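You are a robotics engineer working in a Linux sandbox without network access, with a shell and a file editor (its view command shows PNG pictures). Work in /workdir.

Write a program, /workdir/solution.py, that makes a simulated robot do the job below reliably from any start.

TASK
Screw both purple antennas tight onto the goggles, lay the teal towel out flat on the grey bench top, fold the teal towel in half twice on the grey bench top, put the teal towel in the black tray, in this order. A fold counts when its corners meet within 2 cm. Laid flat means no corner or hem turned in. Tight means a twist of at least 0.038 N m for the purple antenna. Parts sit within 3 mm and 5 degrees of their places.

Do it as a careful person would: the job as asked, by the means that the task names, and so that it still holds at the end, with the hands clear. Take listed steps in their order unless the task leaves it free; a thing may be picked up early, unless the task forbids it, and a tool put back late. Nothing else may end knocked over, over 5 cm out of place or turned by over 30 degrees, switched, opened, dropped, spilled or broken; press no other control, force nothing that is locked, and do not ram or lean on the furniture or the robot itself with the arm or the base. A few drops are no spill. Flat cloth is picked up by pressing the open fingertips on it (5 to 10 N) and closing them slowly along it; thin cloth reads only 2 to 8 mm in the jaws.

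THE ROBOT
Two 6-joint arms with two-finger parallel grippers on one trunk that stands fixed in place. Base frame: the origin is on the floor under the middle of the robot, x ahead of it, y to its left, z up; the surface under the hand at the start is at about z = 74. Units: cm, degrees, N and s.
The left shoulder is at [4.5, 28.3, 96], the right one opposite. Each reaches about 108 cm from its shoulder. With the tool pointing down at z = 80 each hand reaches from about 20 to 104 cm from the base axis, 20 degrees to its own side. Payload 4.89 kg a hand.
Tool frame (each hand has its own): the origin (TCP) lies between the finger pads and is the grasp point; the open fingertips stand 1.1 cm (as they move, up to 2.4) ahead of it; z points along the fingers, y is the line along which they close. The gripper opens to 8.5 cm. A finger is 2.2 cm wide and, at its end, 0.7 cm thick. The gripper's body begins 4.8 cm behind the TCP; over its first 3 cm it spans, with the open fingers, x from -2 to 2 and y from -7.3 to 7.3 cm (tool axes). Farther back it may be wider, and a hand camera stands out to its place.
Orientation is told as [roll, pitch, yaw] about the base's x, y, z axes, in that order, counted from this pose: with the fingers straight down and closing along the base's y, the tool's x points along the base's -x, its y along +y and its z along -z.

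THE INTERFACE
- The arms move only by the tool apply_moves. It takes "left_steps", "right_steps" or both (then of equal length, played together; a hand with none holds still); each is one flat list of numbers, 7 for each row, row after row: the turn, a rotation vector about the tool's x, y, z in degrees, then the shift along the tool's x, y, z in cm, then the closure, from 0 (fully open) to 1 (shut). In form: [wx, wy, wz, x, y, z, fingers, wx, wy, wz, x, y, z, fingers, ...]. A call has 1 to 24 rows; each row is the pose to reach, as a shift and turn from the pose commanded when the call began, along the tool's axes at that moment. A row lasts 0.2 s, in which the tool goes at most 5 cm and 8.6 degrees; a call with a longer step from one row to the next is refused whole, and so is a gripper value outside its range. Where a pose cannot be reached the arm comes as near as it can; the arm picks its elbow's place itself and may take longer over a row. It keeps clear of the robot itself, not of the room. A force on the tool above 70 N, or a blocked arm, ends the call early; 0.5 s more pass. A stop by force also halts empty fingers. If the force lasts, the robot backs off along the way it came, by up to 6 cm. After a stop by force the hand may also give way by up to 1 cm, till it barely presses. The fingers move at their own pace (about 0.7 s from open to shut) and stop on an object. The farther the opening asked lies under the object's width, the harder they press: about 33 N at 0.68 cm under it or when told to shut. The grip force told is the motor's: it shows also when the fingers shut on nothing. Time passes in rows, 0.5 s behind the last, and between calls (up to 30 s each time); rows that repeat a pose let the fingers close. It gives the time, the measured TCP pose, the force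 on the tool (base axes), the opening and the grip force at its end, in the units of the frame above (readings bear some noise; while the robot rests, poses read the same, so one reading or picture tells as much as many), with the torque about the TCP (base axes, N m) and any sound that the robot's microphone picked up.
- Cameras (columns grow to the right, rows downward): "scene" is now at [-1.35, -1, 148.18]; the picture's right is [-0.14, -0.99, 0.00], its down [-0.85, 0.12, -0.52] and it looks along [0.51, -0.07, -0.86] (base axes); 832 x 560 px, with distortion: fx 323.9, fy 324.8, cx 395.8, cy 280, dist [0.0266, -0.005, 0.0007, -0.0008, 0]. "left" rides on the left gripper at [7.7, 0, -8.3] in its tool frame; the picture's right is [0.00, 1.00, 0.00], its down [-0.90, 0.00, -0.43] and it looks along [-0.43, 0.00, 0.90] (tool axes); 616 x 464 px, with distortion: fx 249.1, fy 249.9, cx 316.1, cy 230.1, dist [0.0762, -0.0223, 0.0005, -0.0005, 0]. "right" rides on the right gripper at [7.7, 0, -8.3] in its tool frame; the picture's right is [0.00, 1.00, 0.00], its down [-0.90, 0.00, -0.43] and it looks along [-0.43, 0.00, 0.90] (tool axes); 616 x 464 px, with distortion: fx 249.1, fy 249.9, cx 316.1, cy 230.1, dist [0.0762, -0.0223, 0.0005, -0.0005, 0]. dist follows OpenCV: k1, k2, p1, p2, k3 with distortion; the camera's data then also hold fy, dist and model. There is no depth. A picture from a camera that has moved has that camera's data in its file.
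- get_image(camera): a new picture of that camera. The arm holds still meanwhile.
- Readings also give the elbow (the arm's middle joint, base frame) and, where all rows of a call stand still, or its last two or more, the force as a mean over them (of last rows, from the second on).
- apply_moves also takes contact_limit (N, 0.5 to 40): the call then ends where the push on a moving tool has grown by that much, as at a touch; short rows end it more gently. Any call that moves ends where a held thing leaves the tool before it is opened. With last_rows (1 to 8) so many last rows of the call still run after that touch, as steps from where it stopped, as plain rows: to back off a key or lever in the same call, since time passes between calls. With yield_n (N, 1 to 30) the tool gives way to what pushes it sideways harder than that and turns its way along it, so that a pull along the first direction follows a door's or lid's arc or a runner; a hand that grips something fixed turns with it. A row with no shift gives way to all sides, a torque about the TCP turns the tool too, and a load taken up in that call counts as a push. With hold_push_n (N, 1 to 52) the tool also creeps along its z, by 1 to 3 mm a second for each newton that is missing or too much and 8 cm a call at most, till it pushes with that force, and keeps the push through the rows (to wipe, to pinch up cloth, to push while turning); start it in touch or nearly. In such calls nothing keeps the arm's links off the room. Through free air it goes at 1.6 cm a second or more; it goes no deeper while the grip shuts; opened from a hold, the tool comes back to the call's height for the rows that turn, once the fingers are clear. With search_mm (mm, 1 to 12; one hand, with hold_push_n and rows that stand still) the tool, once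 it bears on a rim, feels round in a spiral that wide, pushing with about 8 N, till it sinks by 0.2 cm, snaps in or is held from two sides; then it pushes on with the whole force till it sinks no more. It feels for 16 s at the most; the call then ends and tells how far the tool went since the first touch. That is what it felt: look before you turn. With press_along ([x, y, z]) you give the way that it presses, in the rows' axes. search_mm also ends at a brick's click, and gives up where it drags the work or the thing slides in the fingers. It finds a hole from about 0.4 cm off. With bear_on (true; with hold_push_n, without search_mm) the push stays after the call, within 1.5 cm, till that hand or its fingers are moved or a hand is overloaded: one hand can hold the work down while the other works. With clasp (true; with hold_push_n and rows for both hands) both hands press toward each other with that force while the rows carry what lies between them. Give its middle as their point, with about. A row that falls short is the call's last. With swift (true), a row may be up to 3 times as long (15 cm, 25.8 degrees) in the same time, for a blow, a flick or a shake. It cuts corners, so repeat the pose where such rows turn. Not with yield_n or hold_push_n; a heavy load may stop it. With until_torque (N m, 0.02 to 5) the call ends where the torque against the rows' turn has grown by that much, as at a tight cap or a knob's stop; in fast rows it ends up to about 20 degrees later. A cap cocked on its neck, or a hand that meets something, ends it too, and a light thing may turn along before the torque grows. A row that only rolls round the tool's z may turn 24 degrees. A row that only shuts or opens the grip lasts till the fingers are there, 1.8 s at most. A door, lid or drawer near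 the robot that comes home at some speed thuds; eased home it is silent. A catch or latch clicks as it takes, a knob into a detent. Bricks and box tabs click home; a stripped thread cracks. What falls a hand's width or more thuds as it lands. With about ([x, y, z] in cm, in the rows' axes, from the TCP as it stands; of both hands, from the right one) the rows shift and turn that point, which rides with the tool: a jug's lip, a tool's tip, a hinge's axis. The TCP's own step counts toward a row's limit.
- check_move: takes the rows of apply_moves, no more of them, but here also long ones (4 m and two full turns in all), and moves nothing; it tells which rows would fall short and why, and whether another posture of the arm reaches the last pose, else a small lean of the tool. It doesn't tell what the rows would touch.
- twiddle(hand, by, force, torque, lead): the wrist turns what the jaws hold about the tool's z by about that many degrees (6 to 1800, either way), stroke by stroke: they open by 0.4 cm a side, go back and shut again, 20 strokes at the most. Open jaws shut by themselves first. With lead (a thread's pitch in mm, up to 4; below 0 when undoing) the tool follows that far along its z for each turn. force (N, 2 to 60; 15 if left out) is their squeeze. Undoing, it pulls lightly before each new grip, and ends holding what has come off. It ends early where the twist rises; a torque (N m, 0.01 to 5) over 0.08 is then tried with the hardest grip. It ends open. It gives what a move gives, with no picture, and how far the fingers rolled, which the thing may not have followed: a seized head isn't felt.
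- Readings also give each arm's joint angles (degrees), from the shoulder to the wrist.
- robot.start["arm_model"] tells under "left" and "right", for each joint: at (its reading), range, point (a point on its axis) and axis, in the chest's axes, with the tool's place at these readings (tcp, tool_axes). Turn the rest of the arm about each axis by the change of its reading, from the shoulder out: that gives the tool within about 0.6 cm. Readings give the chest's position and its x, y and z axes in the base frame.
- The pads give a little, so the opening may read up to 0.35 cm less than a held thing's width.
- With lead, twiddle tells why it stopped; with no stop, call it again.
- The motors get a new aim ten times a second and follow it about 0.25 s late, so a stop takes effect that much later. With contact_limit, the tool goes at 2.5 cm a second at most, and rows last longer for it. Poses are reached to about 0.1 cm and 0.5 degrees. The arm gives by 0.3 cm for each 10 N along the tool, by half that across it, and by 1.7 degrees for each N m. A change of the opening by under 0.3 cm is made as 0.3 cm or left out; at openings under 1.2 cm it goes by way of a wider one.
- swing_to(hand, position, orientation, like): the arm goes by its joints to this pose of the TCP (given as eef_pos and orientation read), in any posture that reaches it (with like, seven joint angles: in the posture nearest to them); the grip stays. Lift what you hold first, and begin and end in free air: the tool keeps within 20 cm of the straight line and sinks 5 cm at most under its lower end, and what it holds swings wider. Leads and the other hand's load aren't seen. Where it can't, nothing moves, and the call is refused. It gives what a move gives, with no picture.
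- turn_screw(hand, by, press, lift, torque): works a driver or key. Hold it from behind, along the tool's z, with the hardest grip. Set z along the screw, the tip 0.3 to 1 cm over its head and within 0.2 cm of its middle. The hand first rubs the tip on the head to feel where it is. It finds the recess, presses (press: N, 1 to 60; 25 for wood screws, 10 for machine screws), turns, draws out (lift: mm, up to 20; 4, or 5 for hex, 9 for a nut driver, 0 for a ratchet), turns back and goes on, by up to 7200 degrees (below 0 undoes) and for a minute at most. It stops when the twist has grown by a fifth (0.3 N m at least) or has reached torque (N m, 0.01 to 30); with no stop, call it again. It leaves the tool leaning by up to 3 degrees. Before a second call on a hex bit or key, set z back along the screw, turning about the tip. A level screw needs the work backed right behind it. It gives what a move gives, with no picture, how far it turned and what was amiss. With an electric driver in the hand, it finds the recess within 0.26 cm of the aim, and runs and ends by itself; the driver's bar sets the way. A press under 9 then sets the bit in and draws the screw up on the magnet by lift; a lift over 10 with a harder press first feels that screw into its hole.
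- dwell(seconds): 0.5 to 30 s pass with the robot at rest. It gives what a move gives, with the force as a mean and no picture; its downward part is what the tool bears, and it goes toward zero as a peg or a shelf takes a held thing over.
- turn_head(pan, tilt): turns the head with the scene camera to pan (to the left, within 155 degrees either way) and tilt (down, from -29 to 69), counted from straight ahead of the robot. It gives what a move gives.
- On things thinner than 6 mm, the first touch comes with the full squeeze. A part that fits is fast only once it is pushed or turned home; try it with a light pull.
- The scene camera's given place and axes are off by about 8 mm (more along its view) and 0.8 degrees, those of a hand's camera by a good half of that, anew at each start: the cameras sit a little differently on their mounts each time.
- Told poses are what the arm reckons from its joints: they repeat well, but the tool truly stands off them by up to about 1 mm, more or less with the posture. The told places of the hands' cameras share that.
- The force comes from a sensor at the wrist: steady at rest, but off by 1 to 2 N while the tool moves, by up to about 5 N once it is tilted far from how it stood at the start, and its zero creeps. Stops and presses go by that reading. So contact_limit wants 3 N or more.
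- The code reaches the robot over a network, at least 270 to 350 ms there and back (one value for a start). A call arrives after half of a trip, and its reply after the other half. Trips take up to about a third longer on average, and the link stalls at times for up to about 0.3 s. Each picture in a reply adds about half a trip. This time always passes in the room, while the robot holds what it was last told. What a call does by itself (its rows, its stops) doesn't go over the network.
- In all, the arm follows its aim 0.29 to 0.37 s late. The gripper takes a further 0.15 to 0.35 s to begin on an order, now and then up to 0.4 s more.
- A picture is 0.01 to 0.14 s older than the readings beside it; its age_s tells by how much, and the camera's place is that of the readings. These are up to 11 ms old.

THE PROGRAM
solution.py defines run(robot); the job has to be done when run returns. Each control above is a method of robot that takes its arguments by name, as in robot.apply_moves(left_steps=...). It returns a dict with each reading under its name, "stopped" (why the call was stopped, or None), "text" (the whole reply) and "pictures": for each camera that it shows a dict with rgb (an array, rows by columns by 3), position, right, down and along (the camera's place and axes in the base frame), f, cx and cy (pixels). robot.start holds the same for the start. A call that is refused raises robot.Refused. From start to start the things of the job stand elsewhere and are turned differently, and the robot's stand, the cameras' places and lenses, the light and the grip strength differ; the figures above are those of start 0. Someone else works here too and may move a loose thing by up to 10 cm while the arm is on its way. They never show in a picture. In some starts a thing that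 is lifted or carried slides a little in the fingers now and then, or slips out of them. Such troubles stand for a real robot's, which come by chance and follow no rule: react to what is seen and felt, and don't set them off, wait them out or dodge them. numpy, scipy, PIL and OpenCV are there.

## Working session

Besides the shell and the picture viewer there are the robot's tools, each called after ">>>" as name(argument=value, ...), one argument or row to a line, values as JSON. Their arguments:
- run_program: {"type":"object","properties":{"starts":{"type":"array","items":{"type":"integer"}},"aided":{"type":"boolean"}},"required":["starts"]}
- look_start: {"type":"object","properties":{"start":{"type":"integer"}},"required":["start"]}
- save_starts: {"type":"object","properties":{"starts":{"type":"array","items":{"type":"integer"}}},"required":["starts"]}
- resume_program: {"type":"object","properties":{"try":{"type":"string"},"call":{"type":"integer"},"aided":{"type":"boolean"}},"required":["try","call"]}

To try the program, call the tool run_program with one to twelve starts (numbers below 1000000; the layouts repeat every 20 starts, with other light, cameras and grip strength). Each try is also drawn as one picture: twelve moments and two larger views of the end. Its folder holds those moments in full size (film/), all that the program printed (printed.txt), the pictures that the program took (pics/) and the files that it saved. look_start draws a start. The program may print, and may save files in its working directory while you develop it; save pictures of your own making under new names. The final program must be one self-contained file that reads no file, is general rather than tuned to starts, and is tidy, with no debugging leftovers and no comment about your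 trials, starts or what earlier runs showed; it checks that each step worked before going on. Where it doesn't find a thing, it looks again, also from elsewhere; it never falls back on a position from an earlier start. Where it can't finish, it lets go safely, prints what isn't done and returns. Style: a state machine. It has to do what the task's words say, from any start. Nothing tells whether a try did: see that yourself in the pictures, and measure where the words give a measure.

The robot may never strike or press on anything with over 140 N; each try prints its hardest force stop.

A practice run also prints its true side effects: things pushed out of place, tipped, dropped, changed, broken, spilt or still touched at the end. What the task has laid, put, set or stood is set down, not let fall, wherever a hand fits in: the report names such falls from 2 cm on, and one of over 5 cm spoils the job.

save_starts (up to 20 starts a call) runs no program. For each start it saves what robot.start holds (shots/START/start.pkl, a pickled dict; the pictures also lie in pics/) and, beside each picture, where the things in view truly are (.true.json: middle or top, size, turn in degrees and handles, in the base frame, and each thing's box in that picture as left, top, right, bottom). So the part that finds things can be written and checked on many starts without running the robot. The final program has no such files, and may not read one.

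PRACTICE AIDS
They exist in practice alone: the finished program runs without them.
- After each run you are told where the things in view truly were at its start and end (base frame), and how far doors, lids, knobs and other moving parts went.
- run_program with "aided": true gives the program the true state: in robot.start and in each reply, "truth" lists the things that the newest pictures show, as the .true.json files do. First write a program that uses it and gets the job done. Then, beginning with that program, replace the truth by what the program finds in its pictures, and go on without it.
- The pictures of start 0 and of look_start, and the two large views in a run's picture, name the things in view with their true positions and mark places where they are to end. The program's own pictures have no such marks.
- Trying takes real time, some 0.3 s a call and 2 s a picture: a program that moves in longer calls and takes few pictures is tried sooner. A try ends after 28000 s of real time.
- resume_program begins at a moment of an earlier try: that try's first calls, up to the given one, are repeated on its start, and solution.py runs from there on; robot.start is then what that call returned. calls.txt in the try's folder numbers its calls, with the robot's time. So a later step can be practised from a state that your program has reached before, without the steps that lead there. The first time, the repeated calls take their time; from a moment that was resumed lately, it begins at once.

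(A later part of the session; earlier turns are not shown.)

```bash
cd /workdir && ls && ls src dev && wc -l src/*.py dev/e40.py dev/util.py && cat src/a_head.py src/b_view.py
```

```text
__pycache__
dev
pics
runs
shots
solution.py
src
start0
v
dev:
base0.py
before_scene.py
build.sh
col.py
crop.py
e1.py
e10.py
e11.py
e12.py
e13.py
e14.py
e15.py
e16.py
e17.py
e18.py
e19.py
e2.py
e20.py
e21.py
e22.py
e23.py
e24.py
e25.py
e26.py
e27.py
e28.py
e29.py
e3.py
e30.py
e31.py
e32.py
e33.py
e34.py
e35.py
e36.py
e37.py
e38.py
e39.py
e4.py
e40.py
e5.py
e6.py
e7.py
e8.py
e9.py
f2.py
f3.py
fix.py
g_towel_029.py
g_towel_032.py
g_towel_043.py
g_towel_045.py
g_towel_047.py
g_towel_old.py
last.sh
lg.sh
load.py
lookpics.py
looks.py
mont.py
nth.py
pick.py
t1.py
t2.py
t3.py
t4.py
t5.py
t_mount.py
t_mount2.py
util.py

src:
a_head.py
b_view.py
c_arms.py
d_cloth.py
g_towel.py
   82 src/a_head.py
  126 src/b_view.py
  169 src/c_arms.py
  151 src/d_cloth.py
  387 src/g_towel.py
  158 dev/e40.py
   46 dev/util.py
 1119 total
"""Screw two antennas onto video goggles, then spread, fold and stow a towel.

Lengths are in cm, angles in degrees, forces in N; places are in the base frame.
"""
import itertools

import cv2
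import numpy as np
from scipy import ndimage, optimize, spatial
from scipy.spatial.transform import Rotation

LEFT, RIGHT = "left", "right"
HANDS = (LEFT, RIGHT)
SIDE = {LEFT: 1.0, RIGHT: -1.0}
UP = np.array([0.0, 0.0, 1.0])
FINGERS_DOWN = np.diag([-1.0, 1.0, -1.0])

# The gripper.
JAW_MAX = 8.5
PAD_HALF_WIDTH = 1.1
TIP_OPEN, TIP_SHUT = 1.1, 2.4
CAMERA_OUT = 7.7

# The arm: from the TCP to the wrist, the wrist's two offsets, and the two long links nearly stretched.
HAND_LENGTH, WRIST_BACK, WRIST_OFFSET, ARM_SPAN = 24.2, 10.0, 13.4, 80.0
ARM_NEAR = 30.5  # Low over the bench the wrist comes no nearer to the arm's root.

# The things of the job.
TOWEL_LONG, TOWEL_SHORT, CLOTH = 43.8, 29.4, 0.3


class Setback(Exception):
    """A step did not work; the state machine decides how to go on."""


# ---------------------------------------------------------------- geometry

def wrap(angle, period=360.0):
    return (angle + period / 2) % period - period / 2


def norm(v):
    return float(np.linalg.norm(v))


def unit(v):
    return np.asarray(v, float) / max(norm(v), 1e-9)


def azimuth(v):
    return float(np.degrees(np.arctan2(v[1], v[0])))


def heading(angle):
    return np.array([np.cos(np.radians(angle)), np.sin(np.radians(angle))])


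def at(xy, z):
    return np.array([xy[0], xy[1], z], float)


def turn(axis, angle):
    return Rotation.from_rotvec(unit(axis) * angle, degrees=True).as_matrix()


def attitude(yaw=0.0, tilt=0.0, toward=0.0):
    """Tool axes: turned by yaw, the fingers tilted from straight down toward an azimuth."""
    return turn(at(heading(toward - 90.0), 0.0), tilt) @ turn(UP, yaw) @ FINGERS_DOWN


def split_attitude(axes):
    """The yaw and the tilt (a level rotation vector) that make up these tool axes."""
    axis = np.cross(UP, -axes[:, 2])
    tilt = unit(axis) * np.degrees(np.arctan2(norm(axis), -axes[2, 2]))
    level = Rotation.from_rotvec(-tilt, degrees=True).as_matrix() @ axes @ FINGERS_DOWN
    return azimuth(level[:, 0]), tilt


def tip_length(opening):
    """How far the fingertips stand ahead of the TCP."""
    return TIP_SHUT - (TIP_SHUT - TIP_OPEN) * (opening / JAW_MAX) ** 2.2


# ---------------------------------------------------------------- pictures

# Each paint as a direction in the plane of (log R/G, log B/G), with the spread
# of that direction and the least strength that counts.
PAINTS = {
    "teal": (181.0, 13.0, 0.30),
    "purple": (61.0, 20.0, 0.40),
    "gold": (-77.0, 10.0, 0.38),
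    "wood": (-57.0, 11.0, 0.24),
    "orange": (-40.0, 14.0, 0.50),
}


class View:
    """A picture with its camera; mount corrects the camera's told pose."""

    def __init__(self, picture, mount=None):
        self.rgb = picture["rgb"]
        self.lens = np.array([[picture["f"], 0, picture["cx"]],
                              [0, picture.get("fy", picture["f"]), picture["cy"]], [0, 0, 1.0]])
        self.dist = np.array(picture.get("dist", np.zeros(5)), float)
        told = np.column_stack([picture["right"], picture["down"], picture["along"]])
        self.axes = Rotation.from_matrix(told).as_matrix()
        self.position = np.array(picture["position"], float)
        if mount is not None:
            self.position = self.position + self.axes @ mount[:3]
            self.axes = self.axes @ Rotation.from_rotvec(mount[3:], degrees=True).as_matrix()
        smooth = cv2.GaussianBlur(self.rgb.astype(np.float32), (0, 0), 0.8) + 6.0
        self.light = smooth.mean(axis=2)
        self.chroma = np.log(smooth[..., [0, 2]] / smooth[..., 1:2])
        grey = (np.linalg.norm(self.chroma, axis=2) < 0.25) & (self.light > 55) & (self.light < 235)
        self.grey = 120.0
        if grey.sum() > 2000:
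            self.chroma -= np.median(self.chroma[grey], axis=0)
            self.grey = float(np.median(self.light[grey]))

    def pixels(self, in_camera):
        """Pixels of points given in the camera's own axes."""
        depth = np.maximum(in_camera[..., 2], 1e-3)
        x, y = in_camera[..., 0] / depth, in_camera[..., 1] / depth
        k1, k2, p1, p2, k3 = self.dist
        r2 = np.minimum(x * x + y * y, 3.5)
        gain = 1 + r2 * (k1 + r2 * (k2 + r2 * k3))
        u = x * gain + 2 * p1 * x * y + p2 * (r2 + 2 * x * x)
        v = y * gain + 2 * p2 * x * y + p1 * (r2 + 2 * y * y)
        return np.stack([u, v], axis=-1) * np.diag(self.lens)[:2] + self.lens[:2, 2]

    def project(self, points):
        return self.pixels((np.asarray(points, float) - self.position) @ self.axes)

    def rays(self, pixels):
        flat = cv2.undistortPoints(np.array(pixels, float).reshape(-1, 1, 2), self.lens, self.dist)
        return np.column_stack([flat.reshape(-1, 2), np.ones(len(flat))]) @ self.axes.T

    def on_plane(self, pixels, z):
        """The places (x, y) at height z that these pixels show."""
        rays = self.rays(pixels)
        reach = (z - self.position[2]) / np.minimum(rays[:, 2:], -1e-3)
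        return (self.position + rays * reach)[:, :2]

    def paint(self, name):
        direction, spread, least = PAINTS[name]
        a, b = self.chroma[..., 0], self.chroma[..., 1]
        off = np.abs(wrap(np.degrees(np.arctan2(b, a)) - direction))
        return (off < spread) & (np.hypot(a, b) > least) & (self.light > 0.2 * self.grey)

    def blobs(self, name, least):
        """The pixels (column, row) of each patch of a paint, the largest first."""
        mask = cv2.morphologyEx(self.paint(name).astype(np.uint8), cv2.MORPH_CLOSE, np.ones((3, 3), np.uint8))
        labels, count = ndimage.label(ndimage.binary_fill_holes(mask))
        sizes = np.bincount(labels.ravel())
        order = sorted((k for k in range(1, count + 1) if sizes[k] >= least), key=lambda k: -sizes[k])
        return [np.argwhere(labels == k)[:, ::-1].astype(float) for k in order]


def sample(image, pixels):
    """Values of an image between its pixels."""
    return ndimage.map_coordinates(image, [pixels[..., 1], pixels[..., 0]], order=1, mode="nearest")


def pad_outline(opening):
    """Points on the rims of the two open pads, with the way out of the pad, in the tool frame."""
    points, outward = [], []
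    for y in (-opening / 2, opening / 2):
        for x in np.linspace(-0.75, 0.75, 10):
            points.append((x, y, TIP_OPEN))
            outward.append((0, 0, 1))
        for z in np.linspace(TIP_OPEN - 3.3, TIP_OPEN - 0.5, 10):
            points += [(-PAD_HALF_WIDTH, y, z), (PAD_HALF_WIDTH, y, z)]
            outward += [(-1, 0, 0), (1, 0, 0)]
    return np.array(points, float), np.array(outward, float)


def fit_mount(view, tcp, axes, opening):
    """The hand camera's mounting error (shift, turn) from where it sees the pads; also the fit's contrast."""
    points, outward = pad_outline(opening)
    rim = (points @ axes.T + tcp - view.position) @ view.axes
    beyond = rim + 0.01 * outward @ axes.T @ view.axes
    along = view.pixels(rim + 0.01 * np.cross(outward, (0, 1, 0)) @ axes.T @ view.axes) - view.pixels(rim)
    normal = np.stack([-along[:, 1], along[:, 0]], axis=1) / np.linalg.norm(along, axis=1, keepdims=True)
    normal *= np.sign(np.sum(normal * (view.pixels(beyond) - view.pixels(rim)), axis=1))[:, None]

    def contrast(pixels, image, step):
        inside, outside = sample(image, pixels - step * normal), sample(image, pixels + step * normal)
        return (outside - inside) / (outside + inside)

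    steps = np.arange(-1.5, 1.51, 0.1)
    shifts = np.stack(np.meshgrid(steps[3:-3], steps[3:-3], steps, indexing="ij"), axis=-1).reshape(-1, 3)
    scores = np.minimum(contrast(view.pixels(rim - shifts[:, None]), view.light, 2.5), 0.3).mean(axis=1)
    mount = np.concatenate([shifts[np.argmax(scores)], np.zeros(3)])

    def seen(m):
        return view.pixels((rim - m[:3]) @ Rotation.from_rotvec(m[3:], degrees=True).as_matrix())

    offsets = np.arange(-4.0, 4.01, 0.1)
    for _ in range(2):
        probes = seen(mount) + offsets[:, None, None] * normal
        slope = sample(view.light, probes + normal) - sample(view.light, probes - normal)
        edges = probes[np.argmax(slope, axis=0), np.arange(len(rim))]
        mount = optimize.least_squares(
            lambda m: np.concatenate([np.sum((seen(m) - edges) * normal, axis=1) / 0.3, m[3:] / (0.15, 0.15, 0.5)]),
            mount, loss="soft_l1").x
    misfit = np.abs(np.sum((seen(mount) - edges) * normal, axis=1))
    return mount, float(np.mean(misfit < 0.8))
```

```bash
cd /workdir && cat src/c_arms.py src/d_cloth.py
```

```text
# ---------------------------------------------------------------- the arms

class Pose:
    """A place and attitude of a TCP, with the jaws' opening."""

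    def __init__(self, position, axes, opening):
        self.position, self.axes, self.opening = np.array(position, float), axes, float(opening)

    def but(self, position=None, axes=None, opening=None, shift=(0, 0, 0)):
        return Pose((self.position if position is None else np.array(position, float)) + shift,
                    self.axes if axes is None else axes, self.opening if opening is None else opening)


class Arms:
    """Moves the two hands between poses of the base frame and takes their pictures."""

    def __init__(self, robot):
        self.robot = robot
        self.reading = robot.dwell(seconds=0.5)
        self.aim = {hand: self.measured(hand) for hand in HANDS}
        self.mount = {}
        self.root = {hand: np.array([6.0, 42.0 * SIDE[hand], 0.0]) + self.reading["chest position"] for hand in HANDS}

    def measured(self, hand, opening=None):
        axes = Rotation.from_euler("xyz", self.reading[hand + "_orientation"], degrees=True).as_matrix()
        return Pose(self.reading[hand + "_eef_pos"], axes @ FINGERS_DOWN,
                    min(self.width(hand), JAW_MAX) if opening is None else opening)

    def width(self, hand):
        return self.reading[hand + "_gripper_width"]

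    def force(self, hand):
        return np.array(self.reading[hand + "_ft_force"], float)

    def yaw(self, hand):
        return split_attitude(self.aim[hand].axes)[0]

    def facing(self, hand, position):
        """The yaw at which the wrist stands in the middle of its range."""
        out = position[:2] - self.root[hand][:2]
        return azimuth(out) + SIDE[hand] * np.degrees(np.arcsin(min(1.0, WRIST_OFFSET / norm(out))))

    def wrist_turn(self, hand, position, yaw):
        return wrap(yaw - self.facing(hand, position))

    def easier_yaw(self, hand, place, yaw, later_place=None, later_turn=0.0):
        """The yaw or its opposite, whichever leaves the wrist more room here and after a later turn."""
        swing = 0.0 if later_place is None else wrap(self.facing(hand, later_place) - self.facing(hand, place))

        def strain(choice):
            now = self.wrist_turn(hand, place, choice)
            return max(abs(now), abs(now + later_turn - swing))

        return min((yaw, yaw + 180.0), key=strain)

    def reaches(self, hand, position, axes=FINGERS_DOWN):
        wrist = position - HAND_LENGTH * axes[:, 2]
        across = at(heading(self.facing(hand, wrist) + 90.0), 0.0)
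        wrist = wrist + WRIST_BACK * unit(np.cross(across, axes[:, 2])) + SIDE[hand] * WRIST_OFFSET * across
        return norm(wrist - self.root[hand]) < ARM_SPAN

    def cramped(self, hand, position, axes=FINGERS_DOWN):
        """By how much the wrist would stand too near the arm's root."""
        out = position - HAND_LENGTH * axes[:, 2] - self.root[hand]
        return ARM_NEAR - 0.4 * max(out[2] - 7.0, 0.0) - norm(out[:2])

    def upright(self, hand, position, yaw, opening):
        """A pose with the fingers down, or leaning as little as the arm's reach demands."""
        position = np.array(position, float)
        cramped = self.cramped(hand, position)
        if cramped > 0:
            tilt = np.degrees(np.arcsin(min(cramped / HAND_LENGTH, 0.8)))
            return Pose(position, attitude(yaw, tilt, azimuth(self.root[hand] - position)), opening)
        for tilt in range(0, 65, 5):
            axes = attitude(yaw, tilt, self.facing(hand, position))
            if self.reaches(hand, position, axes):
                return Pose(position, axes, opening)
        raise Setback("a place is out of reach")

    def paths(self, goals, step, least=1):
        """Rows that lead the hands through their poses in step, the wrists staying within their range."""
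        goals = {hand: goal if isinstance(goal, list) else [goal] for hand, goal in goals.items()}
        rows, last = {hand: [] for hand in goals}, dict(self.aim)
        for k in range(max(map(len, goals.values()))):
            legs, count = {}, least
            for hand, poses in goals.items():
                goal = poses[min(k, len(poses) - 1)]
                start, end = self.coordinates(hand, last[hand]), self.coordinates(hand, goal)
                legs[hand], last[hand] = (start, end - start), goal
                shift, rotation = norm((end - start)[:3]), norm((end - start)[3:6])
                only_rolls = len(goals) == 1 and norm((end - start)[:5]) < 1e-6
                count = max(count, int(np.ceil(max(shift / step, rotation / (22.0 if only_rolls else 7.6)))))
            for hand, (start, change) in legs.items():
                for q in start + change * np.arange(1, count + 1)[:, None] / count:
                    lean = Rotation.from_rotvec([q[3], q[4], 0], degrees=True).as_matrix()
                    rows[hand].append(Pose(q[:3], lean @ attitude(q[5]), q[6] if least > 1 else last[hand].opening))
        return rows

    def coordinates(self, hand, pose):
        yaw, tilt = split_attitude(pose.axes)
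        yaw = self.facing(hand, pose.position) + self.wrist_turn(hand, pose.position, yaw)
        return np.concatenate([pose.position, tilt[:2], [yaw, pose.opening]])

    def numbers(self, hand, rows):
        base, flat = self.aim[hand], []
        for row in rows:
            flat += [*Rotation.from_matrix(base.axes.T @ row.axes).as_rotvec(degrees=True),
                     *(base.axes.T @ (row.position - base.position)), np.clip(1 - row.opening / JAW_MAX, 0, 1)]
        return [float(value) for value in flat]

    def note(self, reply, hands=()):
        """Take in a reply; the named hands are aimed anew at where they stand."""
        self.reading = reply
        for hand in hands:
            self.aim[hand] = self.measured(hand, self.aim[hand].opening)
        return reply

    def rest(self, seconds=0.5, hands=()):
        self.note(self.robot.dwell(seconds=seconds), hands)

    def miss(self, hand, pose):
        """How far the hand stands from a pose: cm, degrees."""
        now = self.measured(hand)
        return np.array([norm(now.position - pose.position),
                         np.degrees(Rotation.from_matrix(now.axes.T @ pose.axes).magnitude())])

    def play(self, rows, **options):
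        """Play the hands' rows together; returns why they ended early, or None."""
        length = len(next(iter(rows.values())))
        size = int(np.ceil(length / np.ceil(length / 24)))
        for first in range(0, length, size):
            part = {hand: poses[first:first + size] for hand, poses in rows.items()}
            steps = {hand + "_steps": self.numbers(hand, poses) for hand, poses in part.items()}
            self.reading = reply = self.robot.apply_moves(**steps, **options)
            self.aim.update({hand: poses[-1] for hand, poses in part.items()})
            stopped = reply["stopped"]
            if stopped or "hold_push_n" in options:
                self.note(reply, part)
            elif any(np.any(self.miss(hand, self.aim[hand]) > (1.2, 4.0)) for hand in part):
                self.note(reply, part)
                stopped = "the arm fell short"
            if stopped:
                log("STOP", stopped[:140], reply["text"][:0 if "left the tool" in stopped else 900].replace("\n", " | "))  # dev
                return stopped
        return None

    def move(self, goals, step=4.5):
        """Move through free air; goals maps each hand to a pose or a list of poses."""
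        stopped = self.play(self.paths(goals, step))
        if stopped:
            raise Setback("a move was stopped: " + stopped)

    def settle(self, goals):
        """Stand at these poses exactly, whatever the last touch left in the arms' aim."""
        for _ in range(3):
            off = [hand for hand, pose in goals.items() if np.any(self.miss(hand, pose) > (0.12, 0.6))]
            if not off:
                return
            self.rest(hands=off)
            self.move({hand: goals[hand] for hand in off})

    def jaws(self, openings, rows=1, **options):
        goals = {hand: self.aim[hand].but(opening=width) for hand, width in openings.items()}
        return self.play(self.paths(goals, 1.0, least=rows), **options)

    def view(self, camera):
        return View(self.robot.get_image(camera=camera)["pictures"][camera], self.mount.get(camera))


# ---------------------------------------------------------------- seeing the towel

class Corner:
    """A tip of the towel's outline, with the way into the cloth."""

    def __init__(self, tip, inward, angle=90.0):
        self.tip, self.inward, self.angle = np.array(tip, float), unit(inward), angle


class Towel:
    """What one picture shows of the towel as it lies at a height."""

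    SPACING = 0.1

    def __init__(self, view, z):
        self.view, self.z = view, z
        paint = cv2.morphologyEx(view.paint("teal").astype(np.uint8), cv2.MORPH_CLOSE, np.ones((3, 3), np.uint8))
        paint = cv2.GaussianBlur(cv2.morphologyEx(paint, cv2.MORPH_OPEN, np.ones((3, 3), np.uint8)) * 255, (0, 0), 0.9)
        fine = cv2.resize(paint, None, fx=3, fy=3, interpolation=cv2.INTER_LINEAR) > 175
        contours = cv2.findContours(fine.astype(np.uint8), cv2.RETR_EXTERNAL, cv2.CHAIN_APPROX_NONE)[0]
        contours = [c for c in contours if cv2.contourArea(c) > 2000]
        if not contours:
            raise Setback("the towel is not in view")
        pixels = (max(contours, key=cv2.contourArea)[:, 0] - 1.0) / 3
        self.whole = bool(np.all(pixels > 2) and np.all(pixels < np.array(paint.shape[::-1]) - 3))
        ring = view.on_plane(pixels, z)
        self.area = cv2.contourArea(ring.astype(np.float32), oriented=True)
        if self.area < 0:
            ring, self.area = ring[::-1], -self.area
        ring = ndimage.gaussian_filter1d(ring, 2.0, axis=0, mode="wrap")
        arc = np.concatenate([[0], np.cumsum(np.minimum(np.linalg.norm(np.diff(ring, axis=0), axis=1), 2.0))])
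        even = np.arange(0, arc[-1], self.SPACING)
        self.ring = np.column_stack([np.interp(even, arc, ring[:, 0]), np.interp(even, arc, ring[:, 1])])
        self.middle = (self.ring.min(axis=0) + self.ring.max(axis=0)) / 2

    def distance(self, points):
        """How far points lie from the outline."""
        return spatial.cKDTree(self.ring).query(points)[0]

    def corners(self, chord=4.0):
        """The outline's outward corners."""
        count = int(chord / self.SPACING)
        ahead, behind = np.roll(self.ring, -count, axis=0) - self.ring, np.roll(self.ring, count, axis=0) - self.ring
        first = np.degrees(np.arctan2(ahead[:, 1], ahead[:, 0]))
        angle = (np.degrees(np.arctan2(behind[:, 1], behind[:, 0])) - first) % 360
        sharpest = angle == ndimage.minimum_filter1d(angle, 2 * count + 1, mode="wrap")
        return [Corner(self.ring[k], heading(first[k] + angle[k] / 2), angle[k])
                for k in np.flatnonzero(sharpest & (angle < 135))]

    def corner_near(self, expected, within=3.0):
        """The tip that points the same way as an expected corner and lies near it."""
        offsets = self.ring - expected.tip
        near = offsets[np.linalg.norm(offsets, axis=1) < within + 3.0]
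        if len(near) > 20:
            across = heading(azimuth(expected.inward) + 90)
            depth = near @ expected.inward
            cap = near[depth < depth.min() + 1.2] @ across
            tip = expected.tip + depth.min() * expected.inward + (cap.min() + cap.max()) / 2 * across
            if norm(tip - expected.tip) < within and np.ptp(cap) < 7.0:
                return Corner(tip, expected.inward, expected.angle)
        raise Setback("a corner of the towel is not where it was")

    def frame(self):
        """The corners, anticlockwise, of the four straight sides that fit the outline best."""
        box = cv2.boxPoints(cv2.minAreaRect(self.ring.astype(np.float32))).astype(float)
        if cv2.contourArea(box.astype(np.float32), oriented=True) < 0:
            box = box[::-1]
        lines = []
        for start, end in zip(box, np.roll(box, -1, axis=0)):
            along, inward = unit(end - start), heading(azimuth(end - start) + 90)
            run, depth = (self.ring - start) @ along / norm(end - start), (self.ring - start) @ inward
            side = (run > 0.15) & (run < 0.85) & (depth < 4.0)
            slope, gap = np.polyfit(run[side], depth[side], 1) if side.sum() > 20 else (0.0, 0.0)
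            lines.append((start + gap * inward, end - start + slope * inward))
        return np.array([p + u * np.linalg.solve(np.column_stack([u, -v]), q - p)[0]
                         for (p, u), (q, v) in zip(lines[-1:] + lines[:-1], lines)])

    def misfit(self, frame):
        """How far the outline strays from a frame at the worst, corners included."""
        border = frame.astype(np.float32)
        stray = max(abs(cv2.pointPolygonTest(border, tuple(map(float, p)), True)) for p in self.ring[::5])
        return max(stray, self.distance(frame).max() - 0.3)

    def shade(self, places):
        """How much darker the cloth is at these places than around them."""
        brightness = np.log(self.view.light)
        points = np.concatenate([places, np.full(places.shape[:-1] + (1,), self.z)], axis=-1)
        return sample(ndimage.gaussian_filter(brightness, 4.0) - brightness, self.view.project(points))

    def hem_shows(self, start, end):
        """The share of a line along which a hem shows, as the outline or as a shadow on cloth below."""
        line = start + np.linspace(0.1, 0.9, 40)[:, None] * (end - start)
        strip = line[:, None] + np.linspace(-2.8, 2.8, 29)[:, None] * heading(azimuth(end - start) + 90)
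        inside = self.distance(strip) > 0.8
        return float(np.mean(((self.shade(strip) * inside).max(axis=1) > 0.03) | (self.distance(line) < 1.6)))

    def creased(self, frame, margin=2.2):
        """The area within a frame, away from its sides, that the shadows of hems and creases cover."""
        first, second = frame[1] - frame[0], frame[3] - frame[0]
        a, b = np.meshgrid(*(np.arange(margin, norm(side) - margin, 0.25) / norm(side) for side in (first, second)))
        places = frame[0] + a[..., None] * first + b[..., None] * second
        places += (a * b)[..., None] * (frame[2] - frame[1] - second)
        return float(np.sum(self.shade(places) > 0.04)) * 0.25 ** 2

    def lies_as(self, short, long, slack):
        """Whether the outline is that of a smooth rectangle of this size."""
        frame = self.frame()
        sides = np.sort(sides_of(frame))
        return bool(np.all(np.abs(sides - (short, short, long, long)) < 2 * slack) and self.misfit(frame) < slack)

    def lies_flat(self):
        return (self.lies_as(TOWEL_SHORT, TOWEL_LONG, 1.4) and self.area > 0.95 * TOWEL_SHORT * TOWEL_LONG
                and self.creased(self.frame()) < 2.0)

    def soundest_hem(self):
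        """Of a nearly open towel, the corners of the long side that is least cut short."""
        frame = self.frame()
        corners = [corner_of(frame, k) for k in range(4)]
        for corner in corners:
            corner.tip = self.ring[np.argmin(self.ring @ corner.inward)]
        gaps = np.maximum(self.distance(frame), 1.3)
        k = min(range(4), key=lambda k: max(gaps[k], gaps[(k + 1) % 4])
                + 0.5 * abs(norm(corners[k].tip - corners[(k + 1) % 4].tip) - TOWEL_LONG))
        return corners[k], corners[(k + 1) % 4]

    def long_hems(self):
        """Pairs of corners that a long hem joins, the cloth to the left of the way from first to second."""
        corners, hems = self.corners(), []
        for first, second in itertools.permutations(corners, 2):
            way = azimuth(second.tip - first.tip)
            leans = wrap(azimuth(first.inward) - way), wrap(way + 180 - azimuth(second.inward))
            fits = abs(norm(second.tip - first.tip) - TOWEL_LONG) < 3.5 and all(-5 < lean < 75 for lean in leans)
            if fits and any(c.angle > 75 and abs(lean - c.angle / 2) < 14 for c, lean in zip((first, second), leans)):
                hems.append((self.hem_shows(first.tip, second.tip), first, second))
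        return sorted(hems, key=lambda hem: -hem[0])


def sides_of(frame):
    return np.linalg.norm(np.roll(frame, -1, axis=0) - frame, axis=1)


def corner_of(frame, k):
    return Corner(frame[k % 4], unit(frame[(k + 1) % 4] - frame[k % 4]) + unit(frame[(k - 1) % 4] - frame[k % 4]))


def right_end(frame, length):
    """The index of the frame's corner that begins its right-hand end, an end between sides of this length."""
    ends = [k for k in range(4) if abs(sides_of(frame)[k - 1] - length) < 3.5]
    return min(ends, key=lambda k: frame[k, 1] + frame[(k + 1) % 4, 1])
```

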